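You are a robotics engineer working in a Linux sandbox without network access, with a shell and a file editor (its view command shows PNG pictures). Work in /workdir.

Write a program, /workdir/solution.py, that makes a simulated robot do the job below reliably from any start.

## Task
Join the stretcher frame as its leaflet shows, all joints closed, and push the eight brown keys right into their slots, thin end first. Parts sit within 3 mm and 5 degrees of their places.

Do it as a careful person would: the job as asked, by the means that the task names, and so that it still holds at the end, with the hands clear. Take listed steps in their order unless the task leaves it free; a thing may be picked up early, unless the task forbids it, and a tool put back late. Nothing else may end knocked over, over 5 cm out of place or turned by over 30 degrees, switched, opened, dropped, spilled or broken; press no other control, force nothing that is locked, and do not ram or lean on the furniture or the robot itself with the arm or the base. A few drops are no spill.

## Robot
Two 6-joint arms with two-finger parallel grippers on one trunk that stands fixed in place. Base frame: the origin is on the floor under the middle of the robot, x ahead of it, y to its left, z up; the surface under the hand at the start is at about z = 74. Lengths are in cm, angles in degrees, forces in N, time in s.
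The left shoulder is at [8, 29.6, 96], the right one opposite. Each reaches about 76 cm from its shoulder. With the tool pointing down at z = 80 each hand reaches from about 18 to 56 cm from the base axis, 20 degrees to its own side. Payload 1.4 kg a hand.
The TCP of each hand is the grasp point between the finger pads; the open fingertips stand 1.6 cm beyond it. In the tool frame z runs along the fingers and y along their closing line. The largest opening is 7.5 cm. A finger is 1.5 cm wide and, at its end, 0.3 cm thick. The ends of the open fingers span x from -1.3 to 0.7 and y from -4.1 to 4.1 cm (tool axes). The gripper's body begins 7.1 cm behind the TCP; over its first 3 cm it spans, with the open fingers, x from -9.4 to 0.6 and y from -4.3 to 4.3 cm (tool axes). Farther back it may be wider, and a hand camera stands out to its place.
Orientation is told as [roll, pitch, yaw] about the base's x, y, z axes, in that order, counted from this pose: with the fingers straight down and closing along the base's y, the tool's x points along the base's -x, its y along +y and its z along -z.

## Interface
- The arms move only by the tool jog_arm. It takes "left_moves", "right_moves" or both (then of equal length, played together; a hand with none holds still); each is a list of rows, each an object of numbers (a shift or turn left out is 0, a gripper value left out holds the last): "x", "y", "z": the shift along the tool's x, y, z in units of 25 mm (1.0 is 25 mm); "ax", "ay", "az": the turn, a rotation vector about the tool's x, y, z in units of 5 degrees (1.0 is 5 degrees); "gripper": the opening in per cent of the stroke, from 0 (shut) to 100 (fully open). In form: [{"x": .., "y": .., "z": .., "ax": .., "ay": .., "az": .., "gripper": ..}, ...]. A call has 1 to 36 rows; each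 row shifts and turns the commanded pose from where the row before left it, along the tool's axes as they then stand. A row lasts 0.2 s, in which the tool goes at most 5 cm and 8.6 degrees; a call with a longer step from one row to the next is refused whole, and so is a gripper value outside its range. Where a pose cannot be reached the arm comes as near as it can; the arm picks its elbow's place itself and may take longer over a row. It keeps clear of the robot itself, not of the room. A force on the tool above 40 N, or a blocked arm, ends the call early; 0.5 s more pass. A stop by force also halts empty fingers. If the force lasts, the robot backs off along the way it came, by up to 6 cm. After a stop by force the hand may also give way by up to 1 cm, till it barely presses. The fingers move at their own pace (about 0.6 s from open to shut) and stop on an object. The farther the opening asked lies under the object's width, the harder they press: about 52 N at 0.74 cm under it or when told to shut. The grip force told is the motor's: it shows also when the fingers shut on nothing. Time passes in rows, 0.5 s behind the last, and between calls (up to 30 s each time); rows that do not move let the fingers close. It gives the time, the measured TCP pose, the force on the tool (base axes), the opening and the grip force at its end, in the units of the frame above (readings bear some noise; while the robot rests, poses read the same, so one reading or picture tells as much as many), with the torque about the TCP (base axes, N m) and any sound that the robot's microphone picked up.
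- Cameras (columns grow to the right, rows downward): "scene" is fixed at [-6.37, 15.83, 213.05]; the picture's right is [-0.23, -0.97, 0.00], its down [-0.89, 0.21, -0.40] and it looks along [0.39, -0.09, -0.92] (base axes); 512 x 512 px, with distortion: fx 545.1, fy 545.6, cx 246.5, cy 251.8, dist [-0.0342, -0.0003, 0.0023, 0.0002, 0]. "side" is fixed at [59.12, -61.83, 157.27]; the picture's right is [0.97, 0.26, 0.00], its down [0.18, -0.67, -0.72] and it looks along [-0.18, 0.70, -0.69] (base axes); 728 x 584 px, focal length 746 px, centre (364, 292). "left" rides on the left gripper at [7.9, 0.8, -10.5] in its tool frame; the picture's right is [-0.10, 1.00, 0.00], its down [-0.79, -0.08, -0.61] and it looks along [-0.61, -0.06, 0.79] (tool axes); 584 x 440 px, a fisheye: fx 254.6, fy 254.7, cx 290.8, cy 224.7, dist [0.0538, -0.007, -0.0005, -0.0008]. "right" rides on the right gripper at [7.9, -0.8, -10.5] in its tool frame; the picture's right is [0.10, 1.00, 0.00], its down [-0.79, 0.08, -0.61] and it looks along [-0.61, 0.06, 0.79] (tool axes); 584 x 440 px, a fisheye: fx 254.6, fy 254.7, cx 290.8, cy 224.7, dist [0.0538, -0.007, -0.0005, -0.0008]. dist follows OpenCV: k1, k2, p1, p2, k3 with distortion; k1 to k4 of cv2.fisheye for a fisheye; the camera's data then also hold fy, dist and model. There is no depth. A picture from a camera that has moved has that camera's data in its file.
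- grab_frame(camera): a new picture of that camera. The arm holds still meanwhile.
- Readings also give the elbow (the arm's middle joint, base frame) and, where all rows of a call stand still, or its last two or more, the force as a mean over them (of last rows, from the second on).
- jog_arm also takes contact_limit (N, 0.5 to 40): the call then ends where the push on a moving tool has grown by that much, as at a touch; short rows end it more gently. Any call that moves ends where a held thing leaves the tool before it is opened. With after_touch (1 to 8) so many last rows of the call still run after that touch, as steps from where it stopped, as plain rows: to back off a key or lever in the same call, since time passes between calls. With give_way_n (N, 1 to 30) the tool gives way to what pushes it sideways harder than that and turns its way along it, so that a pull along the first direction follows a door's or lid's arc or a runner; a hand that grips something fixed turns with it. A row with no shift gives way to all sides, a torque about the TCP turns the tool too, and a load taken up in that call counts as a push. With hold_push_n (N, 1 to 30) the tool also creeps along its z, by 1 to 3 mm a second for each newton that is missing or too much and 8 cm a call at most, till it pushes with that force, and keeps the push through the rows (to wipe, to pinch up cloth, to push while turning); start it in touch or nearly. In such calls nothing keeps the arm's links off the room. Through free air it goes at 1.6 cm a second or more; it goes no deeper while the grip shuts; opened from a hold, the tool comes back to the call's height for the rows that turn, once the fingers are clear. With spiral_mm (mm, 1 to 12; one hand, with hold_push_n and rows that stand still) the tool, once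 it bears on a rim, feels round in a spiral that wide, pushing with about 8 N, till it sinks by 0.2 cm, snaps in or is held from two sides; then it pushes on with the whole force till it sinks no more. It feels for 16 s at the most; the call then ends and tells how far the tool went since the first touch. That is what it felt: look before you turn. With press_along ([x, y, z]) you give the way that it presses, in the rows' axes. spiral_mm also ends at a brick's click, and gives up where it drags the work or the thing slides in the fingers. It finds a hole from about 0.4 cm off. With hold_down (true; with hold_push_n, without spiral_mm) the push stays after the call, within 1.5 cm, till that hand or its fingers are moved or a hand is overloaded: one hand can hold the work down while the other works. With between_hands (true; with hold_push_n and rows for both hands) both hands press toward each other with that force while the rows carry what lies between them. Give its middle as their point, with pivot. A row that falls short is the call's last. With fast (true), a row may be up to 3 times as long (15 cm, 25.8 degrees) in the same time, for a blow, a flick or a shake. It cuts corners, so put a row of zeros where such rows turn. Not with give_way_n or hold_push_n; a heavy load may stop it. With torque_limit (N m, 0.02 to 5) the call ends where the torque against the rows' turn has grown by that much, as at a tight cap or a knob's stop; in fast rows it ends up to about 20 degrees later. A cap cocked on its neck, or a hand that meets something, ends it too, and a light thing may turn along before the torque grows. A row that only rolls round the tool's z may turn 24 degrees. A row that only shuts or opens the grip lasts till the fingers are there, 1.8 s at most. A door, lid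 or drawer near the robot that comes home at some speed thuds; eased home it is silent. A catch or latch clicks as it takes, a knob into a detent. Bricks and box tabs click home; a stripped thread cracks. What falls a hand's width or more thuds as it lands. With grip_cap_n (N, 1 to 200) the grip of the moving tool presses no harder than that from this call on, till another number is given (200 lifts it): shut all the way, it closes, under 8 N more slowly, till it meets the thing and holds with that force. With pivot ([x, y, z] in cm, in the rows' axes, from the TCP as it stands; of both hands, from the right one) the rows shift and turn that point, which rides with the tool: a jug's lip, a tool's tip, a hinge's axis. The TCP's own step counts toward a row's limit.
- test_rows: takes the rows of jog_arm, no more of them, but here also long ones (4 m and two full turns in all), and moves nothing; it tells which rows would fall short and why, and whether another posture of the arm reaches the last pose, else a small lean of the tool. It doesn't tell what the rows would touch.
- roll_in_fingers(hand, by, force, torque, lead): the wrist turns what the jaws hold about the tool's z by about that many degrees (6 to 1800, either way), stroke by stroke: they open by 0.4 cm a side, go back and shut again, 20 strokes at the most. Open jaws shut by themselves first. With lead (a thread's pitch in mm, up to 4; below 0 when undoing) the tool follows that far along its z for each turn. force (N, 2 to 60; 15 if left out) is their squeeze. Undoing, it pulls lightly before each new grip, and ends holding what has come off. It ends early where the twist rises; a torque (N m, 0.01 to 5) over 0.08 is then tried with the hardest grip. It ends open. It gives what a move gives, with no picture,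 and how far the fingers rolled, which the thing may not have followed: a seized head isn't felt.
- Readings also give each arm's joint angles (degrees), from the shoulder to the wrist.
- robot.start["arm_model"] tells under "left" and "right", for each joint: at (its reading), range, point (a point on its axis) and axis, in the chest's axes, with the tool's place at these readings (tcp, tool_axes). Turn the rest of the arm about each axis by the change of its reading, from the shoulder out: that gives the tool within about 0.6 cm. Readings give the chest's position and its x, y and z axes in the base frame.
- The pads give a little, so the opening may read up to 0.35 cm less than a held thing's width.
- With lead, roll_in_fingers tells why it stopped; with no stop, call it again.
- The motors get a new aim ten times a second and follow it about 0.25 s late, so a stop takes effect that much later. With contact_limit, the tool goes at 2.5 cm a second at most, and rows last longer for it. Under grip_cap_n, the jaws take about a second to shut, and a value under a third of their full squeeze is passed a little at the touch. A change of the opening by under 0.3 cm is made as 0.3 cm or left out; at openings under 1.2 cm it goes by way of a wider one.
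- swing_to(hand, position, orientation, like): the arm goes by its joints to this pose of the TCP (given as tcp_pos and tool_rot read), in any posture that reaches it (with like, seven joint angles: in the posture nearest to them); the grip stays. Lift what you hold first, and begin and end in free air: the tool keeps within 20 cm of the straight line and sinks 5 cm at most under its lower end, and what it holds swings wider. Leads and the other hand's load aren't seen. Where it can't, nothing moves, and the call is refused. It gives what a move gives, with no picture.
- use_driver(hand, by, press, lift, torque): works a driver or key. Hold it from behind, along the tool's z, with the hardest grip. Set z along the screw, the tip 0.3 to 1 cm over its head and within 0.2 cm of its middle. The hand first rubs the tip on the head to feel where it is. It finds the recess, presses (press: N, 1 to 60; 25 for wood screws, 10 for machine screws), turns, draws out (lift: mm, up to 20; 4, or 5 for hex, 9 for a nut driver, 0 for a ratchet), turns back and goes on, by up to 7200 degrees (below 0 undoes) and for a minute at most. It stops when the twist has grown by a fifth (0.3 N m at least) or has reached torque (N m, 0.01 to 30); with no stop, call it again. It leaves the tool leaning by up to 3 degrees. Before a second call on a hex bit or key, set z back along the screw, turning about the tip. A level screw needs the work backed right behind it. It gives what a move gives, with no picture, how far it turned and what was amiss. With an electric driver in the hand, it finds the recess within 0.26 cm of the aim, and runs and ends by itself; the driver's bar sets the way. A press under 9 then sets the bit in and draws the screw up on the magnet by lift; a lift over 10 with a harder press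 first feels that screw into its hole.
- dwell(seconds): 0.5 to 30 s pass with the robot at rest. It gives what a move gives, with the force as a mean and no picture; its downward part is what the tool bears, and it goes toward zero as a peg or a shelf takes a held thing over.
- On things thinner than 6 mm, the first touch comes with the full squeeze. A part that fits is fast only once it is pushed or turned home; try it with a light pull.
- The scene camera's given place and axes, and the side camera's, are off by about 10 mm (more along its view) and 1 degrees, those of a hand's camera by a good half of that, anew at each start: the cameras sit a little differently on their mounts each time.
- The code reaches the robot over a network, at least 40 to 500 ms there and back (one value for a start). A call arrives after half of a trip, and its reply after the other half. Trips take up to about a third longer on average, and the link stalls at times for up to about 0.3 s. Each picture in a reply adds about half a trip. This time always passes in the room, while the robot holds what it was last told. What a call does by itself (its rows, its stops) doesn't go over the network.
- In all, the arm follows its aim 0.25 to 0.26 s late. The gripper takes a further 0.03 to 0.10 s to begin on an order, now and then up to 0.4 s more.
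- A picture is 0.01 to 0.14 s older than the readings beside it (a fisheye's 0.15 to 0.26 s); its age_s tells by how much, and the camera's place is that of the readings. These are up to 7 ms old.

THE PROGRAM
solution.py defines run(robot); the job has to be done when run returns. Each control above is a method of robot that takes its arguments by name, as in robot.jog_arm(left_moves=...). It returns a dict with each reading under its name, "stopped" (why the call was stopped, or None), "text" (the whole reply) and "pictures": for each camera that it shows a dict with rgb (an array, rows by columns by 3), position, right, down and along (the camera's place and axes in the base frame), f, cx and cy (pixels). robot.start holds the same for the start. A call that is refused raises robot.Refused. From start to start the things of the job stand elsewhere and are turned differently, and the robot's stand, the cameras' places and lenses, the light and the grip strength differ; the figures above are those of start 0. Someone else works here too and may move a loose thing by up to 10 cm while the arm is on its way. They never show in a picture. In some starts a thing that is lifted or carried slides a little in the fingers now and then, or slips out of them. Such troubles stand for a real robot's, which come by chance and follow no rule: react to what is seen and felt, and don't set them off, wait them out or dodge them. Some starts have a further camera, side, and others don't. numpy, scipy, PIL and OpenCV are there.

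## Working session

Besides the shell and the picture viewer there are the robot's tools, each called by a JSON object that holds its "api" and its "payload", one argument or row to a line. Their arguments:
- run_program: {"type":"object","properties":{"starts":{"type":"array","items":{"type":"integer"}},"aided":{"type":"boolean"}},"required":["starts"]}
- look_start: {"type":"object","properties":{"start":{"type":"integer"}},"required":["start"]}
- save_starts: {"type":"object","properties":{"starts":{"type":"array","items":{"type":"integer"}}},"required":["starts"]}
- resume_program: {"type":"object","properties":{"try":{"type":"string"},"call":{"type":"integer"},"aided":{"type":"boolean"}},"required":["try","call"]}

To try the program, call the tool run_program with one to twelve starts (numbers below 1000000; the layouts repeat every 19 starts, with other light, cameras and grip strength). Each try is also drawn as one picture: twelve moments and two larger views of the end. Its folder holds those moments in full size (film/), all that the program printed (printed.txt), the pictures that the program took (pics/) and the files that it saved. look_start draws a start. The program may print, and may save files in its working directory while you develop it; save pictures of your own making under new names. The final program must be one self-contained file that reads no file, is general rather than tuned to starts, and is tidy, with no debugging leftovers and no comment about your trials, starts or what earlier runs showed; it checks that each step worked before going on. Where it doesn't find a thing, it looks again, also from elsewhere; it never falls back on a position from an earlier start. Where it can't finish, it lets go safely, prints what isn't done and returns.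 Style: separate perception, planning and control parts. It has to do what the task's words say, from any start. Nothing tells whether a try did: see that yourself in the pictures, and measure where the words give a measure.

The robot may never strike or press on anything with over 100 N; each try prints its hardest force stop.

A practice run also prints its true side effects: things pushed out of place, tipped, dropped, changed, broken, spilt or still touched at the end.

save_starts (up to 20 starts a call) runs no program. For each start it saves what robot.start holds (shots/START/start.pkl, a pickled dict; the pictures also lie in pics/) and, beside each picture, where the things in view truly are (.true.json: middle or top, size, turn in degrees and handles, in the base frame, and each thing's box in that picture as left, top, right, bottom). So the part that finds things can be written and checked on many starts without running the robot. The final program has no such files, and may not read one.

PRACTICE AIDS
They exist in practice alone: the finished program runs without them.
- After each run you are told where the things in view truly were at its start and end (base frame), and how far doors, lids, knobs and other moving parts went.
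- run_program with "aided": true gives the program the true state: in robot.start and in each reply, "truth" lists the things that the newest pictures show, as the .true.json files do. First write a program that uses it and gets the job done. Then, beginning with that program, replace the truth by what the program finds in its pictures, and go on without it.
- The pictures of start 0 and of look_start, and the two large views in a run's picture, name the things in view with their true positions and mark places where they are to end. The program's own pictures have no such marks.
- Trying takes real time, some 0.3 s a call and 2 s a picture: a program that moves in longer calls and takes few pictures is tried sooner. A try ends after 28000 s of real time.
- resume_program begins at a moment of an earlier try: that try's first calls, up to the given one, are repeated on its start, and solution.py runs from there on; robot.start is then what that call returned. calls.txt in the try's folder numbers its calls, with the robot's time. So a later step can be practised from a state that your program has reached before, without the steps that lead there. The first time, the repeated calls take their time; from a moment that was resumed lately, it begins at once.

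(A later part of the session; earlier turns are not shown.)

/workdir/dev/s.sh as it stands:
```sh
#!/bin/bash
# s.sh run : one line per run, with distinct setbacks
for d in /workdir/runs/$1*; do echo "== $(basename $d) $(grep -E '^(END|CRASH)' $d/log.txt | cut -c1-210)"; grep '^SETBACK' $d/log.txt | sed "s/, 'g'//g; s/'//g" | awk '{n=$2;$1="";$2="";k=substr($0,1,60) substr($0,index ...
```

{"api": "run_program", "payload": {
  "starts": [74,75,76,77,78,79,80,83,84,85,86,87]
}}

```text
start 74: the program ran to its end; ended at 1609 s after 986 calls; force stops 0; side effects: none; picture: runs/048_start74/film.png
truly, at the start (base frame, cm): stamped stretcher bar middle [62.4, 5.3, 75.7], turned -87.0 degrees; long stretcher bar middle [35.7, 7.6, 75.7], turned 83.0 degrees; short stretcher bar middle [40.5, 31.5, 75.7], turned -90.0 degrees; short stretcher bar middle [43.4, 41.1, 75.7], turned 92.0 degrees; cross brace middle [50.8, 18.9, 75.7], turned -159.0 degrees; canvas key middle [38.0, -20.4, 75.9], turned -173.0 degrees; canvas key middle [39.0, -28.3, 75.9], turned -173.0 degrees; canvas key middle [43.1, -19.8, 75.9], turned -173.0 degrees; canvas key middle [44.1, -27.7, 75.9], turned -173.0 degrees; canvas key middle [48.3, -19.1, 75.9], turned -173.0 degrees; canvas key middle [49.3, -27.1, 75.9], turned -173.0 degrees; canvas key middle [53.5, -18.5, 75.9], turned -173.0 degrees; canvas key middle [54.4, -26.4, 75.9], turned -173.0 degrees; green small tube middle [49.4, -45.4, 75.4], turned -90.0 degrees; paint box middle [48.8, -52.0, 75.3], turned -90.0 degrees; yellow small tube middle [49.4, -58.6, 75.4], turned 90.0 degrees
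truly, at the end (base frame, cm): stamped stretcher bar middle [51.4, 24.3, 75.7], turned -88.0 degrees; long stretcher bar middle [34.5, 23.8, 75.7], turned 92.0 degrees; short stretcher bar middle [42.3, 42.4, 75.7], turned -88.0 degrees; short stretcher bar middle [43.5, 5.6, 75.7], turned 92.0 degrees; cross brace middle [42.9, 24.0, 75.7], turned -88.0 degrees; canvas key middle [35.8, 37.0, 75.7], turned 92.0 degrees; canvas key middle [45.6, 40.8, 75.7], turned 2.0 degrees; canvas key middle [36.6, 10.6, 75.7], turned 92.0 degrees; canvas key middle [40.2, 7.2, 75.7], turned -179.0 degrees; canvas key middle [50.1, 11.0, 75.7], turned -88.0 degrees; canvas key middle [46.6, 7.5, 75.7], turned -177.0 degrees; canvas key middle [49.2, 37.4, 75.7], turned -88.0 degrees; canvas key middle [39.2, 40.6, 75.7], turned 2.0 degrees; dipper cup middle [34.0, 51.5, 75.7], turned 90.0 degrees; head rail middle [34.0, 63.5, 74.6], turned -90.0 degrees; dipper cup middle [42.0, 51.5, 75.7], turned 90.0 degrees

start 75: the program ran to its end; ended at 1790 s after 1010 calls; force stops 0; side effects: none; picture: runs/048_start75/film.png
truly, at the start (base frame, cm): stamped stretcher bar middle [63.5, -4.3, 75.7], turned -92.0 degrees; long stretcher bar middle [35.0, -2.9, 75.7], turned 90.0 degrees; short stretcher bar middle [49.5, 15.1, 75.7], turned -83.0 degrees; short stretcher bar middle [56.2, 28.8, 75.7], turned 161.0 degrees; cross brace middle [52.3, -0.8, 75.7], turned -39.0 degrees; canvas key middle [41.3, -29.8, 75.9], turned 178.0 degrees; canvas key middle [41.0, -37.8, 75.9], turned 178.0 degrees; canvas key middle [46.5, -30.0, 75.9], turned 178.0 degrees; canvas key middle [46.2, -38.0, 75.9], turned 178.0 degrees; canvas key middle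 [51.7, -30.1, 75.9], turned 178.0 degrees; canvas key middle [51.4, -38.1, 75.9], turned 178.0 degrees; canvas key middle [56.9, -30.3, 75.9], turned 178.0 degrees; canvas key middle [56.6, -38.3, 75.9], turned 178.0 degrees; key rest middle [48.9, -34.5, 74.8], turned -92.0 degrees; green small tube middle [54.4, -55.4, 75.4], turned -90.0 degrees; paint box middle [53.8, -62.0, 75.3], turned -90.0 degrees
truly, at the end (base frame, cm): stamped stretcher bar middle [59.1, -2.4, 75.7], turned -91.0 degrees; long stretcher bar middle [42.2, -2.1, 75.7], turned 89.0 degrees; short stretcher bar middle [51.2, 16.1, 75.7], turned -91.0 degrees; short stretcher bar middle [50.3, -20.6, 75.7], turned 89.0 degrees; cross brace middle [50.7, -2.2, 75.7], turned 89.0 degrees; canvas key middle [57.6, 10.8, 75.7], turned -91.0 degrees; canvas key middle [47.1, -18.9, 75.7], turned 178.0 degrees; canvas key middle [57.1, -15.6, 75.7], turned -91.0 degrees; canvas key middle [53.5, -19.0, 75.7], turned 179.0 degrees; canvas key middle [43.6, -15.3, 75.7], turned 89.0 degrees; canvas key middle [50.7, -46.0, 75.9], turned 159.0 degrees; canvas key middle [44.2, 11.1, 75.7], turned 88.0 degrees; canvas key middle [55.4, -48.0, 75.9], turned 159.0 degrees; head rail middle [39.0, 53.5, 74.6], turned -90.0 degrees; dipper cup middle [39.0, 41.5, 75.7], turned 90.0 degrees; star knob middle [46.5, 50.0, 74.7], turned 90.0 degrees
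Not done: 2 of the keys are not right in.

start 76: the program ran to its end; ended at 1635 s after 1029 calls; force stops 0; side effects: none; picture: runs/048_start76/film.png
truly, at the start (base frame, cm): stamped stretcher bar middle [63.6, 36.6, 75.7], turned -105.0 degrees; long stretcher bar middle [31.4, 15.6, 75.7], turned 93.0 degrees; short stretcher bar middle [50.4, 9.7, 75.7], turned 176.0 degrees; short stretcher bar middle [48.7, 46.9, 75.7], turned -33.0 degrees; cross brace middle [45.0, 23.0, 75.7], turned 84.0 degrees; canvas key middle [39.1, -7.5, 75.9], turned -177.0 degrees; canvas key middle [39.5, -15.5, 75.9], turned -177.0 degrees; canvas key middle [44.3, -7.2, 75.9], turned -177.0 degrees; canvas key middle [44.7, -15.2, 75.9], turned -177.0 degrees; canvas key middle [49.5, -7.0, 75.9], turned -177.0 degrees; canvas key middle [49.8, -15.0, 75.9], turned -177.0 degrees; canvas key middle [54.6, -6.7, 75.9], turned -177.0 degrees; canvas key middle [55.0, -14.7, 75.9], turned -177.0 degrees; paint box middle [48.8, -42.0, 75.3], turned -90.0 degrees; green small tube middle [49.4, -35.4, 75.4], turned -90.0 degrees; yellow small tube middle [49.4, -48.6, 75.4], turned 90.0 degrees
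truly, at the end (base frame, cm): stamped stretcher bar middle [50.7, 25.9, 75.7], turned -89.0 degrees; long stretcher bar middle [33.8, 25.7, 75.7], turned 91.0 degrees; short stretcher bar middle [42.4, 7.4, 75.7], turned 91.0 degrees; short stretcher bar middle [42.1, 44.2, 75.7], turned -89.0 degrees; cross brace middle [42.2, 25.8, 75.7], turned -89.0 degrees; canvas key middle [35.7, 12.5, 75.7], turned 90.0 degrees; canvas key middle [39.2, 9.1, 75.7], turned -180.0 degrees; canvas key middle [49.1, 12.7, 75.7], turned -90.0 degrees; canvas key middle [38.9, 42.4, 75.7], turned 1.0 degrees; canvas key middle [48.9, 39.1, 75.7], turned -89.0 degrees; canvas key middle [45.6, 9.2, 75.7], turned -179.0 degrees; canvas key middle [35.4, 38.9, 75.7], turned 91.0 degrees; canvas key middle [45.3, 42.6, 75.7], turned 1.0 degrees; dipper cup middle [34.0, 61.5, 75.7], turned 90.0 degrees; dipper cup middle [42.0, 61.5, 75.7], turned 90.0 degrees; head rail middle [34.0, 73.5, 74.6], turned -90.0 degrees

start 77: the program ran to its end; ended at 2014 s after 1195 calls; force stops 0; side effects: none; picture: runs/048_start77/film.png
truly, at the start (base frame, cm): stamped stretcher bar middle [67.3, 9.3, 75.7], turned 89.0 degrees; long stretcher bar middle [45.0, 16.0, 75.7], turned 68.0 degrees; short stretcher bar middle [73.8, 50.9, 75.7], turned -7.0 degrees; short stretcher bar middle [49.1, 55.6, 75.7], turned 87.0 degrees; cross brace middle [50.2, 43.2, 75.7], turned 89.0 degrees; canvas key middle [39.6, -10.9, 75.9], turned 180.0 degrees; canvas key middle [39.6, -18.9, 75.9], turned 180.0 degrees; canvas key middle [44.8, -10.9, 75.9], turned 180.0 degrees; canvas key middle [44.8, -18.9, 75.9], turned 180.0 degrees; canvas key middle [50.0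, -10.9, 75.9], turned 180.0 degrees; canvas key middle [50.0, -18.9, 75.9], turned 180.0 degrees; canvas key middle [55.2, -11.0, 75.9], turned 180.0 degrees; canvas key middle [55.2, -19.0, 75.9], turned 180.0 degrees; dipper cup middle [39.0, 61.5, 75.7], turned 90.0 degrees; dipper cup middle [47.0, 61.5, 75.7], turned 90.0 degrees; paint box middle [53.8, -42.0, 75.3], turned -90.0 degrees
truly, at the end (base frame, cm): stamped stretcher bar middle [56.3, 24.6, 75.7], turned -90.0 degrees; long stretcher bar middle [39.4, 24.7, 75.7], turned 90.0 degrees; short stretcher bar middle [47.9, 43.0, 75.7], turned -90.0 degrees; short stretcher bar middle [47.8, 6.2, 75.7], turned 90.0 degrees; cross brace middle [47.9, 24.6, 75.7], turned 90.0 degrees; canvas key middle [41.1, 11.5, 75.7], turned 90.0 degrees; canvas key middle [44.7, 41.3, 75.7], turned 1.0 degrees; canvas key middle [41.1, 37.9, 75.7], turned 89.0 degrees; canvas key middle [44.6, 7.9, 75.7], turned 178.0 degrees; canvas key middle [54.6, 37.8, 75.7], turned -90.0 degrees; canvas key middle [51.0, 7.9, 75.7], turned 180.0 degrees; canvas key middle [54.5, 11.4, 75.7], turned -91.0 degrees; canvas key middle [51.1, 41.3, 75.7], turned 180.0 degrees; dipper cup middle [39.0, 61.5, 75.7], turned 90.0 degrees; dipper cup middle [47.0, 61.5, 75.7], turned 90.0 degrees; head rail middle [39.0, 73.5, 74.6], turned -90.0 degrees

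start 78: the program ran to its end; ended at 1761 s after 948 calls; force stops 0; side effects: none; picture: runs/048_start78/film.png
truly, at the start (base frame, cm): stamped stretcher bar middle [61.9, 2.1, 75.7], turned -91.0 degrees; long stretcher bar middle [34.0, 1.1, 75.7], turned 90.0 degrees; short stretcher bar middle [48.1, -5.4, 75.7], turned 64.0 degrees; short stretcher bar middle [43.1, 34.0, 75.7], turned 103.0 degrees; cross brace middle [64.7, 32.3, 75.7], turned 132.0 degrees; canvas key middle [39.5, -25.9, 75.9], turned -178.0 degrees; canvas key middle [39.7, -33.9, 75.9], turned -178.0 degrees; canvas key middle [44.7, -25.7, 75.9], turned -178.0 degrees; canvas key middle [44.9, -33.7, 75.9], turned -178.0 degrees; canvas key middle [49.9, -25.6, 75.9], turned -178.0 degrees; canvas key middle [50.1, -33.5, 75.9], turned -178.0 degrees; canvas key middle [55.1, -25.4, 75.9], turned -178.0 degrees; canvas key middle [55.3, -33.4, 75.9], turned -178.0 degrees; key rest middle [47.4, -30.1, 74.8], turned -88.0 degrees; green small tube middle [49.4, -50.4, 75.4], turned -90.0 degrees; black small tube middle [54.6, -50.4, 75.4], turned -90.0 degrees
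truly, at the end (base frame, cm): stamped stretcher bar middle [50.7, 3.2, 75.7], turned -87.0 degrees; long stretcher bar middle [33.8, 2.2, 75.7], turned 93.0 degrees; short stretcher bar middle [43.3, -15.6, 75.7], turned 93.0 degrees; short stretcher bar middle [41.2, 21.1, 75.7], turned -87.0 degrees; cross brace middle [42.2, 2.7, 75.7], turned 93.0 degrees; canvas key middle [36.2, -10.9, 75.7], turned 94.0 degrees; canvas key middle [40.0, -14.1, 75.7], turned -178.0 degrees; canvas key middle [49.7, -10.1, 75.7], turned -87.0 degrees; canvas key middle [46.4, -13.7, 75.7], turned -176.0 degrees; canvas key middle [48.2, 16.3, 75.7], turned -87.0 degrees; canvas key middle [38.1, 19.2, 75.7], turned 4.0 degrees; canvas key middle [34.7, 15.5, 75.7], turned 93.0 degrees; canvas key middle [44.5, 19.6, 75.7], turned 2.0 degrees; dipper cup middle [34.0, 46.5, 75.7], turned 90.0 degrees; head rail middle [34.0, 58.5, 74.6], turned -90.0 degrees; star knob middle [41.5, 55.0, 74.7], turned 90.0 degrees

start 79: the program ran to its end; ended at 1528 s after 885 calls; force stops 0; side effects: none; picture: runs/048_start79/film.png
truly, at the start (base frame, cm): stamped stretcher bar middle [54.6, 14.2, 75.7], turned -89.0 degrees; long stretcher bar middle [25.6, 5.6, 75.7], turned 88.0 degrees; short stretcher bar middle [39.2, 13.3, 75.7], turned 83.0 degrees; short stretcher bar middle [34.6, 39.1, 75.7], turned -111.0 degrees; cross brace middle [55.2, 39.6, 75.7], turned -93.0 degrees; canvas key middle [36.1, -10.6, 75.9], turned 177.0 degrees; canvas key middle [35.7, -18.6, 75.9], turned 177.0 degrees; canvas key middle [41.3, -10.9, 75.9], turned 177.0 degrees; canvas key middle [40.9, -18.9, 75.9], turned 177.0 degrees; canvas key middle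 [46.5, -11.2, 75.9], turned 177.0 degrees; canvas key middle [46.1, -19.2, 75.9], turned 177.0 degrees; canvas key middle [51.7, -11.5, 75.9], turned 177.0 degrees; canvas key middle [51.3, -19.5, 75.9], turned 177.0 degrees; key rest middle [43.7, -15.5, 74.8], turned -93.0 degrees; green small tube middle [44.4, -40.4, 75.4], turned -90.0 degrees; black small tube middle [49.6, -40.4, 75.4], turned -90.0 degrees
truly, at the end (base frame, cm): stamped stretcher bar middle [46.1, 17.5, 75.7], turned -87.0 degrees; long stretcher bar middle [29.3, 16.6, 75.7], turned 93.0 degrees; short stretcher bar middle [38.7, -1.3, 75.7], turned 93.0 degrees; short stretcher bar middle [36.7, 35.4, 75.7], turned -87.0 degrees; cross brace middle [37.7, 17.0, 75.7], turned -87.0 degrees; canvas key middle [31.7, 3.5, 75.7], turned 93.0 degrees; canvas key middle [35.4, 0.2, 75.7], turned -178.0 degrees; canvas key middle [43.7, 30.6, 75.7], turned -88.0 degrees; canvas key middle [41.8, 0.6, 75.7], turned -177.0 degrees; canvas key middle [45.1, 4.2, 75.7], turned -86.0 degrees; canvas key middle [33.6, 33.5, 75.7], turned 4.0 degrees; canvas key middle [30.2, 29.9, 75.7], turned 93.0 degrees; canvas key middle [40.0, 33.9, 75.7], turned 3.0 degrees; dipper cup middle [29.0, 56.5, 75.7], turned 90.0 degrees; dipper cup middle [37.0, 56.5, 75.7], turned 90.0 degrees; head rail middle [29.0, 68.5, 74.6], turned -90.0 degrees

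start 80: the program ran to its end; ended at 1669 s after 976 calls; force stops 0; side effects: none; picture: runs/048_start80/film.png
truly, at the start (base frame, cm): stamped stretcher bar middle [62.2, 9.4, 75.7], turned -90.0 degrees; long stretcher bar middle [30.7, 12.2, 75.7], turned 89.0 degrees; short stretcher bar middle [38.9, 43.3, 75.7], turned -110.0 degrees; short stretcher bar middle [59.9, 43.5, 75.7], turned 18.0 degrees; cross brace middle [45.5, 16.6, 75.7], turned -25.0 degrees; canvas key middle [38.3, -7.8, 75.9], turned -175.0 degrees; canvas key middle [39.0, -15.8, 75.9], turned -175.0 degrees; canvas key middle [43.5, -7.4, 75.9], turned -175.0 degrees; canvas key middle [44.1, -15.4, 75.9], turned -175.0 degrees; canvas key middle [48.7, -7.0, 75.9], turned -175.0 degrees; canvas key middle [49.3, -15.0, 75.9], turned -175.0 degrees; canvas key middle [53.9, -6.6, 75.9], turned -175.0 degrees; canvas key middle [54.5, -14.6, 75.9], turned -175.0 degrees; key rest middle [46.4, -11.6, 74.8], turned -85.0 degrees; green small tube middle [49.4, -35.4, 75.4], turned -90.0 degrees; black small tube middle [54.6, -35.4, 75.4], turned -90.0 degrees
truly, at the end (base frame, cm): stamped stretcher bar middle [50.8, 24.3, 75.7], turned -87.0 degrees; long stretcher bar middle [34.0, 23.6, 75.7], turned 93.0 degrees; short stretcher bar middle [41.5, 42.3, 75.7], turned -87.0 degrees; short stretcher bar middle [43.2, 5.5, 75.7], turned 93.0 degrees; cross brace middle [42.4, 23.9, 75.7], turned -87.0 degrees; canvas key middle [36.3, 10.5, 75.7], turned 93.0 degrees; canvas key middle [38.4, 40.4, 75.7], turned 3.0 degrees; canvas key middle [35.2, 36.8, 75.7], turned 93.0 degrees; canvas key middle [39.9, 7.1, 75.7], turned -178.0 degrees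; canvas key middle [48.5, 37.4, 75.7], turned -87.0 degrees; canvas key middle [46.3, 7.4, 75.7], turned -177.0 degrees; canvas key middle [49.7, 11.0, 75.7], turned -87.0 degrees; canvas key middle [44.8, 40.7, 75.7], turned 3.0 degrees; dipper cup middle [34.0, 61.5, 75.7], turned 90.0 degrees; dipper cup middle [42.0, 61.5, 75.7], turned 90.0 degrees; head rail middle [34.0, 73.5, 74.6], turned -90.0 degrees

start 83: the program ran to its end; ended at 1853 s after 958 calls; force stops 0; side effects: none; picture: runs/048_start83/film.png
truly, at the start (base frame, cm): stamped stretcher bar middle [64.6, -0.4, 75.7], turned 100.0 degrees; long stretcher bar middle [31.4, 14.6, 75.7], turned 93.0 degrees; short stretcher bar middle [39.6, 47.5, 75.7], turned 125.0 degrees; short stretcher bar middle [52.6, 12.4, 75.7], turned -25.0 degrees; cross brace middle [59.8, 40.8, 75.7], turned -109.0 degrees; canvas key middle [38.2, -10.6, 75.9], turned 180.0 degrees; canvas key middle [38.2, -18.6, 75.9], turned 180.0 degrees; canvas key middle [43.4, -10.6, 75.9], turned 180.0 degrees; canvas key middle [43.4, -18.6, 75.9], turned 180.0 degrees; canvas key middle [48.6, -10.7, 75.9], turned 180.0 degrees; canvas key middle [48.6, -18.7, 75.9], turned 180.0 degrees; canvas key middle [53.8, -10.7, 75.9], turned 180.0 degrees; canvas key middle [53.8, -18.7, 75.9], turned 180.0 degrees; key rest middle [46.0, -15.1, 74.8], turned -90.0 degrees; green small tube middle [49.4, -35.4, 75.4], turned -90.0 degrees; black small tube middle [54.6, -35.4, 75.4], turned -90.0 degrees
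truly, at the end (base frame, cm): stamped stretcher bar middle [51.1, 27.4, 75.7], turned -91.0 degrees; long stretcher bar middle [34.3, 27.6, 75.7], turned 89.0 degrees; short stretcher bar middle [42.9, 45.9, 75.7], turned -91.0 degrees; short stretcher bar middle [42.5, 9.1, 75.7], turned 89.0 degrees; cross brace middle [42.7, 27.5, 75.7], turned -91.0 degrees; canvas key middle [35.8, 14.3, 75.7], turned 89.0 degrees; canvas key middle [39.3, 10.8, 75.7], turned 178.0 degrees; canvas key middle [49.3, 14.2, 75.7], turned -90.0 degrees; canvas key middle [39.6, 44.2, 75.7], turned 0.0 degrees; canvas key middle [49.6, 40.6, 75.7], turned -91.0 degrees; canvas key middle [45.7, 10.8, 75.7], turned 179.0 degrees; canvas key middle [36.1, 40.7, 75.7], turned 90.0 degrees; canvas key middle [46.1, 44.2, 75.7], turned -1.0 degrees; dipper cup middle [34.0, 61.5, 75.7], turned 90.0 degrees; dipper cup middle [42.0, 61.5, 75.7], turned 90.0 degrees; star knob middle [41.5, 70.0, 74.7], turned 90.0 degrees

start 84: the program ran to its end; ended at 1639 s after 908 calls; force stops 0; side effects: none; picture: runs/048_start84/film.png
truly, at the start (base frame, cm): stamped stretcher bar middle [67.5, -0.3, 75.7], turned -73.0 degrees; long stretcher bar middle [35.0, 3.0, 75.7], turned 91.0 degrees; short stretcher bar middle [48.1, 29.3, 75.7], turned 157.0 degrees; short stretcher bar middle [49.3, 8.8, 75.7], turned 31.0 degrees; cross brace middle [65.0, 30.5, 75.7], turned 22.0 degrees; canvas key middle [43.7, -25.1, 75.9], turned 180.0 degrees; canvas key middle [43.7, -33.1, 75.9], turned -180.0 degrees; canvas key middle [48.9, -25.1, 75.9], turned 180.0 degrees; canvas key middle [48.9, -33.1, 75.9], turned -180.0 degrees; canvas key middle [54.1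, -25.1, 75.9], turned 180.0 degrees; canvas key middle [54.1, -33.1, 75.9], turned -180.0 degrees; canvas key middle [59.3, -25.1, 75.9], turned 180.0 degrees; canvas key middle [59.3, -33.1, 75.9], turned -180.0 degrees; dipper cup middle [39.0, 46.5, 75.7], turned 90.0 degrees; dipper cup middle [47.0, 46.5, 75.7], turned 90.0 degrees; head rail middle [39.0, 58.5, 74.6], turned -90.0 degrees
truly, at the end (base frame, cm): stamped stretcher bar middle [60.2, 3.5, 75.7], turned -91.0 degrees; long stretcher bar middle [43.3, 3.7, 75.7], turned 89.0 degrees; short stretcher bar middle [51.9, 22.0, 75.7], turned -91.0 degrees; short stretcher bar middle [51.6, -14.8, 75.7], turned 89.0 degrees; cross brace middle [51.8, 3.6, 75.7], turned 89.0 degrees; canvas key middle [44.8, -9.5, 75.7], turned 90.0 degrees; canvas key middle [48.7, 20.3, 75.7], turned 0.0 degrees; canvas key middle [45.1, 16.9, 75.7], turned 89.0 degrees; canvas key middle [48.3, -13.1, 75.7], turned 179.0 degrees; canvas key middle [58.6, 16.7, 75.7], turned -92.0 degrees; canvas key middle [54.8, -13.1, 75.7], turned 180.0 degrees; canvas key middle [58.2, -9.7, 75.7], turned -90.0 degrees; canvas key middle [55.1, 20.3, 75.7], turned -1.0 degrees; dipper cup middle [39.0, 46.5, 75.7], turned 90.0 degrees; head rail middle [39.0, 58.5, 74.6], turned -90.0 degrees; star knob middle [46.5, 55.0, 74.7], turned 90.0 degrees

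start 85: the program ran to its end; ended at 8 s after 3 calls; force stops 0; side effects: none; picture: runs/048_start85/film.png
truly, at the start (base frame, cm): stamped stretcher bar middle [64.3, 7.3, 75.7], turned 91.0 degrees; long stretcher bar middle [31.5, 17.7, 75.7], turned 93.0 degrees; short stretcher bar middle [47.3, 15.2, 75.7], turned 73.0 degrees; short stretcher bar middle [43.2, 47.9, 75.7], turned 102.0 degrees; cross brace middle [57.3, 39.2, 75.7], turned 76.0 degrees; canvas key middle [33.5, -15.3, 75.9], turned -174.0 degrees; canvas key middle [34.4, -23.3, 75.9], turned -174.0 degrees; canvas key middle [38.7, -14.8, 75.9], turned -174.0 degrees; canvas key middle [39.5, -22.8, 75.9], turned -174.0 degrees; canvas key middle [43.9, -14.3, 75.9], turned -174.0 degrees; canvas key middle [44.7, -22.2, 75.9], turned -174.0 degrees; canvas key middle [49.1, -13.7, 75.9], turned -174.0 degrees; canvas key middle [49.9, -21.7, 75.9], turned -174.0 degrees; key rest middle [41.7, -19.0, 74.8], turned -84.0 degrees; green small tube middle [49.4, -40.4, 75.4], turned -90.0 degrees; black small tube middle [54.6, -40.4, 75.4], turned -90.0 degrees
truly, at the end (base frame, cm): stamped stretcher bar middle [64.3, 7.3, 75.7], turned 91.0 degrees; long stretcher bar middle [31.5, 17.7, 75.7], turned 93.0 degrees; short stretcher bar middle [47.3, 15.2, 75.7], turned 73.0 degrees; short stretcher bar middle [43.2, 47.9, 75.7], turned 102.0 degrees; cross brace middle [57.3, 39.2, 75.7], turned 76.0 degrees; canvas key middle [33.5, -15.3, 75.9], turned -174.0 degrees; canvas key middle [34.4, -23.3, 75.9], turned -174.0 degrees; canvas key middle [38.7, -14.8, 75.9], turned -174.0 degrees; canvas key middle [39.5, -22.8, 75.9], turned -174.0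 degrees; canvas key middle [43.9, -14.3, 75.9], turned -174.0 degrees; canvas key middle [44.7, -22.2, 75.9], turned -174.0 degrees; canvas key middle [49.1, -13.7, 75.9], turned -174.0 degrees; canvas key middle [49.9, -21.7, 75.9], turned -174.0 degrees; dipper cup middle [34.0, 56.5, 75.7], turned 90.0 degrees; head rail middle [34.0, 68.5, 74.6], turned -90.0 degrees; dipper cup middle [42.0, 56.5, 75.7], turned 90.0 degrees
CRASH

start 86: the program ran to its end; ended at 1677 s after 1092 calls; force stops 0; side effects: none; picture: runs/048_start86/film.png
truly, at the start (base frame, cm): stamped stretcher bar middle [65.2, -2.1, 75.7], turned -80.0 degrees; long stretcher bar middle [42.9, 13.4, 75.7], turned 79.0 degrees; short stretcher bar middle [43.2, 38.6, 75.7], turned -89.0 degrees; short stretcher bar middle [40.1, 45.8, 75.7], turned 94.0 degrees; cross brace middle [72.9, 43.8, 75.7], turned 77.0 degrees; canvas key middle [34.8, -12.1, 75.9], turned 179.0 degrees; canvas key middle [34.8, -20.1, 75.9], turned 179.0 degrees; canvas key middle [40.0, -12.2, 75.9], turned 179.0 degrees; canvas key middle [40.0, -20.2, 75.9], turned 179.0 degrees; canvas key middle [45.2, -12.2, 75.9], turned 179.0 degrees; canvas key middle [45.2, -20.2, 75.9], turned 179.0 degrees; canvas key middle [50.4, -12.3, 75.9], turned 179.0 degrees; canvas key middle [50.4, -20.3, 75.9], turned 179.0 degrees; key rest middle [42.6, -16.6, 74.8], turned -91.0 degrees; green small tube middle [49.4, -40.4, 75.4], turned -90.0 degrees
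truly, at the end (base frame, cm): stamped stretcher bar middle [51.9, 23.4, 75.7], turned -93.0 degrees; long stretcher bar middle [35.1, 24.5, 75.7], turned 87.0 degrees; short stretcher bar middle [44.6, 42.3, 75.7], turned -94.0 degrees; short stretcher bar middle [42.4, 5.6, 75.7], turned 86.0 degrees; cross brace middle [43.5, 23.9, 75.7], turned 86.0 degrees; canvas key middle [37.6, 37.5, 75.7], turned 86.0 degrees; canvas key middle [41.3, 40.8, 75.7], turned -2.0 degrees; canvas key middle [36.0, 11.2, 75.7], turned 87.0 degrees; canvas key middle [39.3, 7.5, 75.7], turned 175.0 degrees; canvas key middle [49.3, 10.3, 75.7], turned -94.0 degrees; canvas key middle [45.7, 7.1, 75.7], turned 177.0 degrees; canvas key middle [51.0, 36.6, 75.7], turned -94.0 degrees; canvas key middle [47.7, 40.4, 75.7], turned -3.0 degrees; dipper cup middle [34.0, 56.5, 75.7], turned 90.0 degrees; head rail middle [34.0, 68.5, 74.6], turned -90.0 degrees; dipper cup middle [42.0, 56.5, 75.7], turned 90.0 degrees

start 87: the program ran to its end; ended at 1677 s after 1053 calls; force stops 0; side effects: none; picture: runs/048_start87/film.png
truly, at the start (base frame, cm): stamped stretcher bar middle [64.0, 10.1, 75.7], turned -79.0 degrees; long stretcher bar middle [34.3, -6.2, 75.7], turned 92.0 degrees; short stretcher bar middle [37.1, 39.2, 75.7], turned 165.0 degrees; short stretcher bar middle [49.3, 15.5, 75.7], turned 134.0 degrees; cross brace middle [58.5, 41.9, 75.7], turned 19.0 degrees; canvas key middle [43.7, -15.1, 75.9], turned 180.0 degrees; canvas key middle [43.7, -23.1, 75.9], turned -180.0 degrees; canvas key middle [48.9, -15.1, 75.9], turned 180.0 degrees; canvas key middle [48.9, -23.1, 75.9], turned -180.0 degrees; canvas key middle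 [54.1, -15.1, 75.9], turned 180.0 degrees; canvas key middle [54.1, -23.1, 75.9], turned -180.0 degrees; canvas key middle [59.3, -15.1, 75.9], turned 180.0 degrees; canvas key middle [59.3, -23.1, 75.9], turned -180.0 degrees; key rest middle [51.5, -19.5, 74.8], turned -90.0 degrees; green small tube middle [54.4, -40.4, 75.4], turned -90.0 degrees; black small tube middle [59.6, -40.4, 75.4], turned -90.0 degrees
truly, at the end (base frame, cm): stamped stretcher bar middle [56.6, 26.9, 75.7], turned -87.0 degrees; long stretcher bar middle [39.7, 26.2, 75.7], turned 92.0 degrees; short stretcher bar middle [47.4, 45.0, 75.7], turned -88.0 degrees; short stretcher bar middle [49.0, 8.2, 75.7], turned 93.0 degrees; cross brace middle [48.2, 26.6, 75.7], turned -88.0 degrees; canvas key middle [42.0, 13.1, 75.7], turned 92.0 degrees; canvas key middle [45.8, 9.8, 75.7], turned 180.0 degrees; canvas key middle [55.4, 13.7, 75.7], turned -89.0 degrees; canvas key middle [44.3, 43.1, 75.7], turned 3.0 degrees; canvas key middle [54.3, 40.0, 75.7], turned -88.0 degrees; canvas key middle [52.1, 10.1, 75.7], turned -176.0 degrees; canvas key middle [40.8, 39.5, 75.7], turned 92.0 degrees; canvas key middle [50.7, 43.4, 75.7], turned 3.0 degrees; dipper cup middle [39.0, 56.5, 75.7], turned 90.0 degrees; head rail middle [39.0, 68.5, 74.6], turned -90.0 degrees; dipper cup middle [47.0, 56.5, 75.7], turned 90.0 degrees
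```

```bash
cd /workdir && tail -30 runs/048_start85/log.txt | cut -c1-200; dev/s.sh 048 2>&1 | cut -c1-200 | head -90
```

```text
  File "solution.py", line 2948, in run
    if not any(step() for step in steps):
           ~~~^^^^^^^^^^^^^^^^^^^^^^^^^^
  File "solution.py", line 2948, in <genexpr>
    if not any(step() for step in steps):
               ~~~~^^
  File "solution.py", line 3327, in find_parts
    return _find(self)
  File "solution.py", line 2964, in find_parts
    self.look_for(thing, self.tries["find", thing])
    ~~~~~~~~~~~~~^^^^^^^^^^^^^^^^^^^^^^^^^^^^^^^^^^
  File "solution.py", line 2976, in look_for
    return self.skills.survey()
           ~~~~~~~~~~~~~~~~~~^^
  File "solution.py", line 3293, in g
    say(indent+name,*filter(None,map(show,a)));return f(self,*a,**k)
                                                      ~^^^^^^^^^^^^^
  File "solution.py", line 2410, in survey
    self.eyes.survey()
    ~~~~~~~~~~~~~~~~^^
  File "solution.py", line 1251, in survey
    self.terrain = Terrain(view, self.world.things)
                   ~~~~~~~^^^^^^^^^^^^^^^^^^^^^^^^^
  File "solution.py", line 1210, in __init__
    self.bench = (self.top == TABLE_Z) & (inward > 0) & (MAP_Y > ys.min()) & (MAP_Y < ys.max())
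                                                                 ~~~~~~^^
    return umr_minimum(a, axis, None, out, keepdims, initial, where)
ValueError: zero-size array to reduction operation minimum which has no identity

== 048_start74 END 985 s3[-0.    0.13  0.18] s4[-0.03  0.14  0.16] b5[-0.11  0.12  0.02] L2[-0.03  0.19  0.07] keys 2.45 2.50 2.40 2.45 2.29 2.41 2.39 2.41 1797s cpu 103
== 048_start75 END 1009 s4[-0.04  0.04  0.08] s5[-0.02  0.03  0.07] b3[-0.01  0.02  0.02] L2[-0.04  0.18 -0.  ] keys 2.39 2.40 2.48 2.43 2.44 2.42 2021s cpu 176
   2x @ 169 177:  a key cant be reached where it lies [<genexpr>, find_parts[<genexpr>, find_parts, find_parts, look_for, topple, rake_for]
   8x @ 899 899 911 911:  no hand reaches the part [<genexpr>, key_up, bring, free_k[<genexpr>, key_up, bring, free_key, drag_for, hold_for]
   8x @ 903 905 915 917:  a key cant be reached where it lies [<genexpr>, key_up, br[<genexpr>, key_up, bring, free_key, topple, rake_for]
== 048_start76 END 1028 s3[-0.03  0.09  0.34] s5[-0.06  0.04  0.34] b4[-0.09  0.08  0.29] L1[-0.06  0.14  0.11] keys 2.54 2.42 2.44 2.35 2.41 2.42 2.33 2.41 1852s cpu 116
   1x @ 80:  stopped in row 7 (left hand): the held thing left the tool[<genexpr>, join, bring, bring, carry, move, play, send]
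== 048_start77 END 1194 s4[ 0.    0.07 -0.04] s5[0.02 0.02 0.09] b3[0.04 0.02 0.02] L1[ 0.01  0.16 -0.  ] keys 2.41 2.40 2.44 2.53 2.38 2.40 2.39 2.39 2151s cpu 150
   1x @ 405:  a key does not go in [<genexpr>, key_up, bring, <lambda>, [<genexpr>, key_up, bring, <lambda>, enter]
   1x @ 991:  stopped in row 7 (right hand): the held thing left the too[<genexpr>, key_up, bring, carry, move, play, send]
   1x @ 996:  the part has moved [<genexpr>, key_up, bring, take, hover][<genexpr>, key_up, bring, take, hover]
   1x @ 1013:  the part is not between the fingers [<genexpr>, key_up, br[<genexpr>, key_up, bring, take, check_grip]
   2x @ 1045 1054:  no hand reaches the part [<genexpr>, key_up, bring, free_k[<genexpr>, key_up, bring, free_key, drag_for, hold_for]
== 048_start78 END 947 s3[0.01 0.1  0.06] s4[-0.    0.07  0.14] b5[0.07 0.04 0.05] L2[-0.04  0.18  0.04] keys 2.39 2.46 2.43 2.48 2.35 2.40 2.38 2.38 1918s cpu 125
   1x @ 147:  the part has moved [<genexpr>, join, bring, take, hover][<genexpr>, join, bring, take, hover]
   1x @ 439:  a key does not go in [<genexpr>, key_up, bring, <lambda>, [<genexpr>, key_up, bring, <lambda>, enter]
== 048_start79 END 884 s3[0.02 0.05 0.1 ] s5[ 0.01 -0.    0.03] b4[ 0.02 -0.   -0.05] L1[-0.01  0.11  0.11] keys 2.47 2.44 2.41 2.45 2.37 2.41 2.38 2.46 1728s cpu 106
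== 048_start80 END 975 s4[-0.01  0.05  0.12] s5[0.01 0.1  0.12] b3[-0.    0.11 -0.02] L1[0.02 0.11 0.16] keys 2.36 2.46 2.40 2.39 2.38 2.43 2.37 2.40 1847s cpu 116
== 048_start83 END 957 s3[ 0.04  0.07 -0.02] s5[-0.02  0.05 -0.19] b4[-0.02  0.06 -0.1 ] L2[ 0.01  0.11 -0.07] keys 2.46 2.46 2.43 2.44 2.37 2.41 2.37 2.39 1929s cpu 110
   1x @ 48:  the part has moved [<genexpr>, join, bring, bring, take, h[<genexpr>, join, bring, bring, take, hover]
== 048_start84 END 907 s3[0.04 0.04 0.07] s5[0.03 0.03 0.18] b4[ 0.01  0.01 -0.04] L1[0.06 0.14 0.02] keys 2.46 2.57 2.42 2.40 2.44 2.44 2.32 2.41 1827s cpu 111
   1x @ 75:  the part has moved [<genexpr>, join, bring, take, hover][<genexpr>, join, bring, take, hover]
== 048_start85 CRASH Traceback (most recent call last):
== 048_start86 END 1091 s3[ 0.01  0.09 -0.13] s5[ 0.01  0.09 -0.05] b4[-0.    0.13 -0.19] L2[0.05 0.13 0.  ] keys 2.48 2.36 2.33 2.37 2.41 2.37 2.36 2.42 1926s cpu 118
   1x @ 208:  left hand out of reach, approached as far as the arm can [[<genexpr>, join, bring, lay, set_down, withdraw, move, play, send]
== 048_start87 END 1052 s3[0.02 0.05 0.1 ] s5[-0.01  0.03 -0.01] b4[ 0.01  0.03 -0.06] L1[ 0.01  0.17 -0.04] keys 2.48 2.46 2.37 2.40 2.34 2.40 2.38 2.40 1878s cpu 108
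```

```bash
cd /workdir && ls runs/048_start85/pics | head; python3 - <<'EOF'
import cv2,numpy as np,glob
fs=sorted(glob.glob('/workdir/runs/048_start85/pics/*.png'));print(fs)
ims=[cv2.imread(f) for f in fs if 'side' not in f]
H=max(i.shape[0] for i in ims)
cv2.imwrite('/workdir/pics/m.png',np.hstack([cv2.copyMakeBorder(i,0,H-i.shape[0],0,0,0) for i in ims]))
EOF
grep -n "class Colours" -A62 src/30_edges.py; head -5 runs/048_start85/log.txt
```

```text
000_left.json
000_left.png
000_right.json
000_right.png
000_scene.json
000_scene.png
000_side.json
000_side.png
004_scene.json
004_scene.png
['/workdir/runs/048_start85/pics/000_left.png', '/workdir/runs/048_start85/pics/000_right.png', '/workdir/runs/048_start85/pics/000_scene.png', '/workdir/runs/048_start85/pics/000_side.png', '/workdir/runs/048_start85/pics/004_scene.png']
243:class Colours:
244-    """Maps of how much each pixel looks like bench, pale wood or a brown key, judged against the bench's hue.
245-
246-    Where a pixel glares, it is too bright for its hue to tell.
247-    """
248-
249-    def __init__(self, view):
250-        smooth = cv2.GaussianBlur(view.rgb, (0, 0), 0.8)
251-        logs = np.log(smooth + 5)
252-        red, yellow = logs[..., 0] - logs[..., 1], logs[..., 1] - logs[..., 2]
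253-        green = (red < -0.03) & (yellow > 0) & (smooth[..., 1] > 70) & view.usable
254-        counts, edges = np.histogram(red[green], np.arange(-0.35, 0, 0.02))
255-        green &= np.abs(red - edges[counts.argmax()] - 0.01) < 0.04
256-        if not green.any():
257-            green = view.usable
258-        red, yellow, bright = (image - np.median(image[green]) for image in (red, yellow, logs[..., 1]))
259-        lit = (ramp(smooth.max(2), 25, 50) * view.usable).astype(np.float32)
260-        self.bench = lit * ramp(-np.abs(red + 0.02), -0.13, -0.07) * ramp(yellow, -0.12, -0.06)
261-        self.wood = lit * ramp(red, 0.05, 0.12) * ramp(yellow + 0.1 * ramp(bright, 0.1, 0.25), -0.06, 0.02)
262-        self.key = lit * ramp(red - 0.6 * yellow, 0.17, 0.24) * ramp(-bright, 0.0, 0.2) * (red < 0.6)
263-        self.glare = ramp(smooth[..., :2].min(2), 240, 250)
264-
265-
266-def align(view, bodies, group, spread, pivot):
267-    """Searches widely for the motion of a group of bodies that makes their outline part wood from bench.
268-
269-    The group is shifted, and turned about the pivot, within the spread. Gives the motion as a pose.
270-    """
271-    outline = Outline(view, bodies, 8.0)
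272-    pairs = np.sort(outline.looks, axis=0)
273-    use = (pairs[0] == BENCH) & (pairs[1] <= BROWN) & np.array([b in group for b in bodies])[outline.body]
274-    if use.sum() < 12:
275-        return np.eye(4)
276-    points = apply(view.pose, outline.points(view, bodies)[use])
277-    inward = outline.normals[use] * np.where(outline.looks[0, use] == BENCH, 1, -1)[:, None]
278-    contrast = view.colours.wood - view.colours.bench
279-    random = np.random.default_rng(0)
280-    spread = np.maximum(spread, 1e-4)
281-    steps, width = np.zeros((1, 6)), spread.copy()
282-    for count, blur in ((1200, 7), (500, 6), (400, 5), (300, 4), (300, 3), (300, 2.5), (200, 2), (200, 2)):
283-        blur = blur if view.fisheye else max(blur / 2, 1.5)
284-        image = cv2.GaussianBlur(contrast, (0, 0), blur)
285-        drawn = steps[random.integers(len(steps), size=count)] + random.normal(size=(count, 6)) * width
286-        steps = np.vstack([steps, drawn])
287-        turns = Rotation.from_rotvec(-steps[:, 3:], degrees=True).as_matrix()
288-        pixels = view.project((points - pivot) @ turns + pivot + steps[:, None, :3])
289-        score = (sample(image, pixels + blur * inward) - sample(image, pixels - blur * inward)).mean(1)
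290-        steps = steps[np.argsort(0.003 * ((steps / spread) ** 2).sum(1) - score)[:12]]
291-        width = width * 0.6
292-    return pose(pivot + steps[0, :3], rot(steps[0, 3:])) @ pose(-pivot)
293-
294-
STEP 0 t=0.0 
  survey
      #1 l n=17 t=4.1 p=[17.92, 51.93, 96.99] r=[0.0, 0.3, 0.3] F=[-0.3, -1.1, -0.7] w=7.49 g=0.1 
      #2 r n=18 t=8.3 p=[17.83, -52.02, 96.96] r=[-0.4, 0.2, -0.1] F=[-1.3, 1.7, -0.4] w=7.49 g=0.0 
    look 3 scene 3.8s S1:161/208 LOST r0 LOST L2 LOST b3 LOST s4 LOST s5 LOST k6 LOST k7 LOST k8 LOST k9 LOST k10 LOST k11 LOST k12 LOST k13
```

View /workdir/pics/m.png

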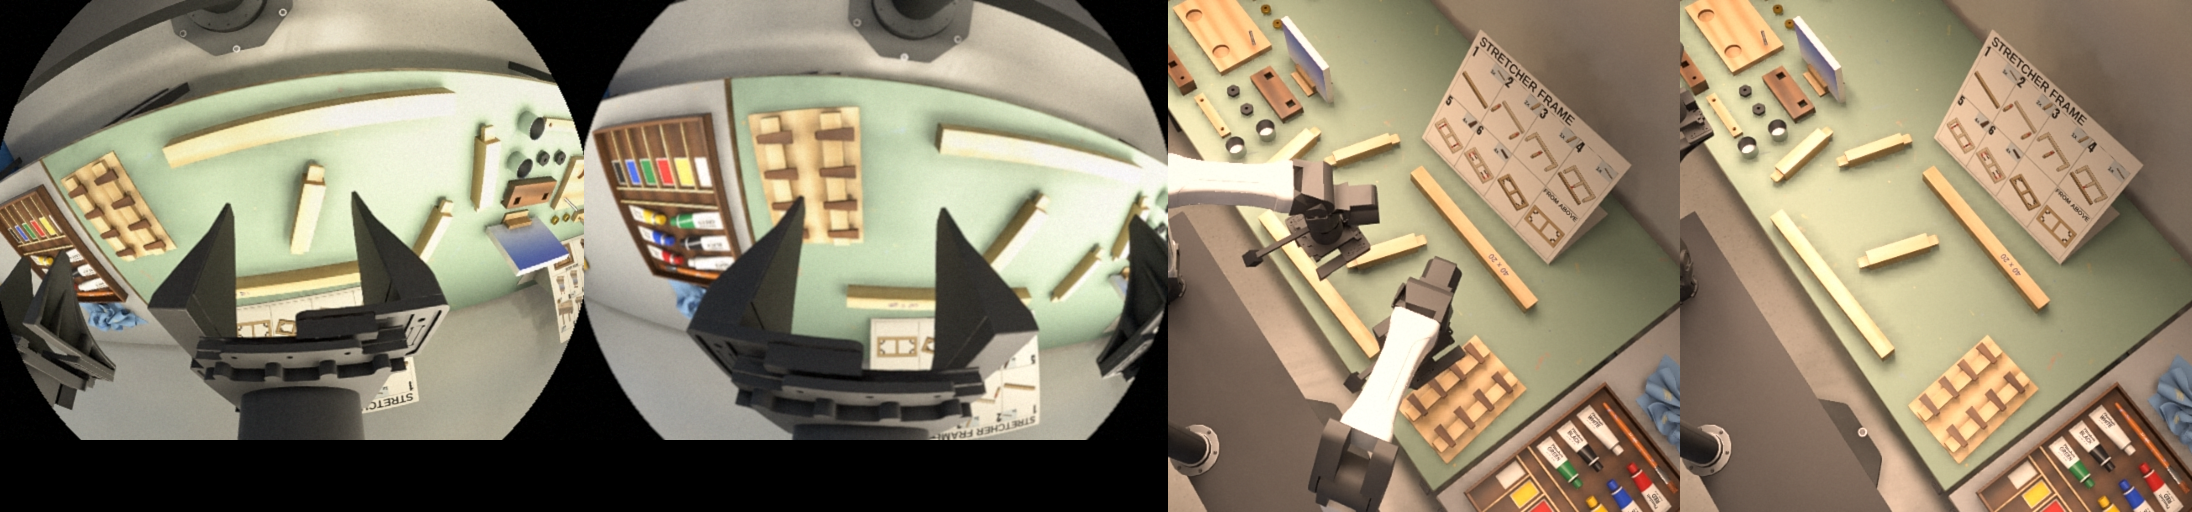

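{"api": "save_starts", "payload": {
  "starts": [85,5001,5002,5003,5004,5005,5006,5007,5008,5009,5010,5011,5012,5013,5014,5015,5016,5017,5018,5019]
}}

```text
shots/85: start.pkl, pics/000_scene.true.json, pics/000_right.true.json, pics/000_left.true.json, pics/000_side.true.json
shots/5001: start.pkl, pics/000_scene.true.json, pics/000_right.true.json, pics/000_left.true.json, pics/000_side.true.json
shots/5002: start.pkl, pics/000_scene.true.json, pics/000_right.true.json, pics/000_left.true.json, pics/000_side.true.json
shots/5003: start.pkl, pics/000_scene.true.json, pics/000_right.true.json, pics/000_left.true.json, pics/000_side.true.json
shots/5004: start.pkl, pics/000_scene.true.json, pics/000_right.true.json, pics/000_left.true.json, pics/000_side.true.json
shots/5005: start.pkl, pics/000_scene.true.json, pics/000_right.true.json, pics/000_left.true.json, pics/000_side.true.json
shots/5006: start.pkl, pics/000_scene.true.json, pics/000_right.true.json, pics/000_left.true.json, pics/000_side.true.json
shots/5007: start.pkl, pics/000_scene.true.json, pics/000_right.true.json, pics/000_left.true.json, pics/000_side.true.json
shots/5008: start.pkl, pics/000_scene.true.json, pics/000_right.true.json, pics/000_left.true.json, pics/000_side.true.json
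shots/5009: start.pkl, pics/000_scene.true.json, pics/000_right.true.json, pics/000_left.true.json, pics/000_side.true.json
shots/5010: start.pkl, pics/000_scene.true.json, pics/000_right.true.json, pics/000_left.true.json, pics/000_side.true.json
shots/5011: start.pkl, pics/000_scene.true.json, pics/000_right.true.json, pics/000_left.true.json, pics/000_side.true.json
shots/5012: start.pkl, pics/000_scene.true.json, pics/000_right.true.json, pics/000_left.true.json, pics/000_side.true.json
shots/5013: start.pkl, pics/000_scene.true.json, pics/000_right.true.json, pics/000_left.true.json, pics/000_side.true.json
shots/5014: start.pkl, pics/000_scene.true.json, pics/000_right.true.json, pics/000_left.true.json, pics/000_side.true.json
shots/5015: start.pkl, pics/000_scene.true.json, pics/000_right.true.json, pics/000_left.true.json, pics/000_side.true.json
shots/5016: start.pkl, pics/000_scene.true.json, pics/000_right.true.json, pics/000_left.true.json, pics/000_side.true.json
shots/5017: start.pkl, pics/000_scene.true.json, pics/000_right.true.json, pics/000_left.true.json, pics/000_side.true.json
shots/5018: start.pkl, pics/000_scene.true.json, pics/000_right.true.json, pics/000_left.true.json, pics/000_side.true.json
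shots/5019: start.pkl, pics/000_scene.true.json, pics/000_right.true.json, pics/000_left.true.json, pics/000_side.true.json
```

```bash
cd /workdir && ls shots | wc -l; ls shots | sort -n | tr '\n' ' '; ls dev/*.py dev/*.sh | tr '\n' ' '; cat dev/all.sh; grep -n "class View" -A48 src/30_edges.py src/10_geometry.py | cut -d- -f3- | head -70
```

```text
40
0 1 2 3 4 5 6 7 8 9 10 11 12 13 14 15 16 17 18 63 85 5001 5002 5003 5004 5005 5006 5007 5008 5009 5010 5011 5012 5013 5014 5015 5016 5017 5018 5019 dev/all.sh dev/base.py dev/ck.py dev/crop.py dev/devtools.py dev/ex1.py dev/ex10.py dev/ex11.py dev/ex12.py dev/ex13.py dev/ex14.py dev/ex15.py dev/ex16.py dev/ex17.py dev/ex18.py dev/ex19.py dev/ex2.py dev/ex20.py dev/ex21.py dev/ex3.py dev/ex4.py dev/ex5.py dev/ex6.py dev/ex7.py dev/ex8.py dev/ex9.py dev/exlib.py dev/exp.py dev/f.sh dev/fake.py dev/g.py dev/h.sh dev/harness.py dev/k.sh dev/kb.py dev/kin.py dev/ks.py dev/ky.py dev/lib.py dev/lib0.py dev/m.py dev/mis.py dev/mont.py dev/opt.py dev/p.sh dev/pl18.py dev/pl19.py dev/pl20.py dev/plotlay.py dev/pm.py dev/rg.py dev/s.sh dev/solution_037.py dev/sub.py dev/t1.py dev/t10.py dev/t11.py dev/t12.py dev/t13.py dev/t14.py dev/t15.py dev/t16.py dev/t17.py dev/t18.py dev/t19.py dev/t2.py dev/t20.py dev/t21.py dev/t22.py dev/t3.py dev/t4.py dev/t5.py dev/t6.py dev/t7.py dev/t8.py dev/t9.py dev/tr.py cd /workdir/dev; (OMP_NUM_THREADS=1 timeout 560 python3 fake.py 0 1 2 3 4 5 6 7 8 9 > /tmp/a.txt 2>&1 & OMP_NUM_THREADS=1 timeout 560 python3 fake.py 10 11 12 13 14 15 16 17 18 > /tmp/b.txt 2>&1; wait); cat /tmp/a.txt /tmp/b.txt | sed 's/ site.*takes/ takes/' | cut -c1-170 | uniq | awk '/^  DROPPED|^  DRAG/{printf "%s",$0;next}{print}'
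src/30_edges.py:26:class View:
    """One picture with its lens and the pose that the camera is believed to have."""

    def __init__(self, picture):
        self.rgb = np.asarray(picture["rgb"], np.float32)
        self.focal = np.array([picture["f"], picture.get("fy", picture["f"])], float)
        self.centre = np.array([picture["cx"], picture["cy"]], float)
        self.dist = np.array(picture.get("dist", np.zeros(5)), float)
        self.fisheye = picture.get("model") == "fisheye"
        axes = np.stack([picture["right"], picture["down"], picture["along"]], 1)
        self.pose = pose(picture["position"], Rotation.from_matrix(axes).as_matrix())
        self.seen, self.misfits = [], []
        lit = cv2.blur(self.rgb.max(2), (5, 5)) > 9
        self.usable = cv2.erode(cv2.morphologyEx(lit.astype(np.uint8), cv2.MORPH_CLOSE, np.ones((15, 15))),
                                np.ones((13, 13)), borderValue=0) > 0

    def pixels(self, local):
        """Picture points of points in the camera's frame."""
        x, y, z = np.moveaxis(local, -1, 0)
        k = self.dist
        if self.fisheye:
            r = np.hypot(x, y) + 1e-9
            t = np.minimum(np.arctan2(r, z), 1.7)
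            t2 = t * t
            scale = t * (1 + t2 * (k[0] + t2 * (k[1] + t2 * (k[2] + t2 * k[3])))) / r
            u, v = x * scale, y * scale
        else:
            z = np.maximum(z, 1e-3)
            x, y = np.clip(x / z, -1.2, 1.2), np.clip(y / z, -1.2, 1.2)
            r2 = x * x + y * y
            scale = 1 + r2 * (k[0] + r2 * (k[1] + r2 * k[4]))
            u = x * scale + 2 * k[2] * x * y + k[3] * (r2 + 2 * x * x)
            v = y * scale + 2 * k[3] * x * y + k[2] * (r2 + 2 * y * y)
        return np.stack([u, v], -1) * self.focal + self.centre

    def project(self, points):
        return self.pixels(apply(inverse(self.pose), points))

    def inside(self, pixels):
        rows, columns = self.usable.shape
        u = np.clip(np.rint(pixels[..., 0]).astype(int), 0, columns - 1)
        v = np.clip(np.rint(pixels[..., 1]).astype(int), 0, rows - 1)
        return self.usable[v, u]

    def local(self, body):
        return body.pose if body.rides else inverse(self.pose) @ body.pose


def sample(image, pixels):
```

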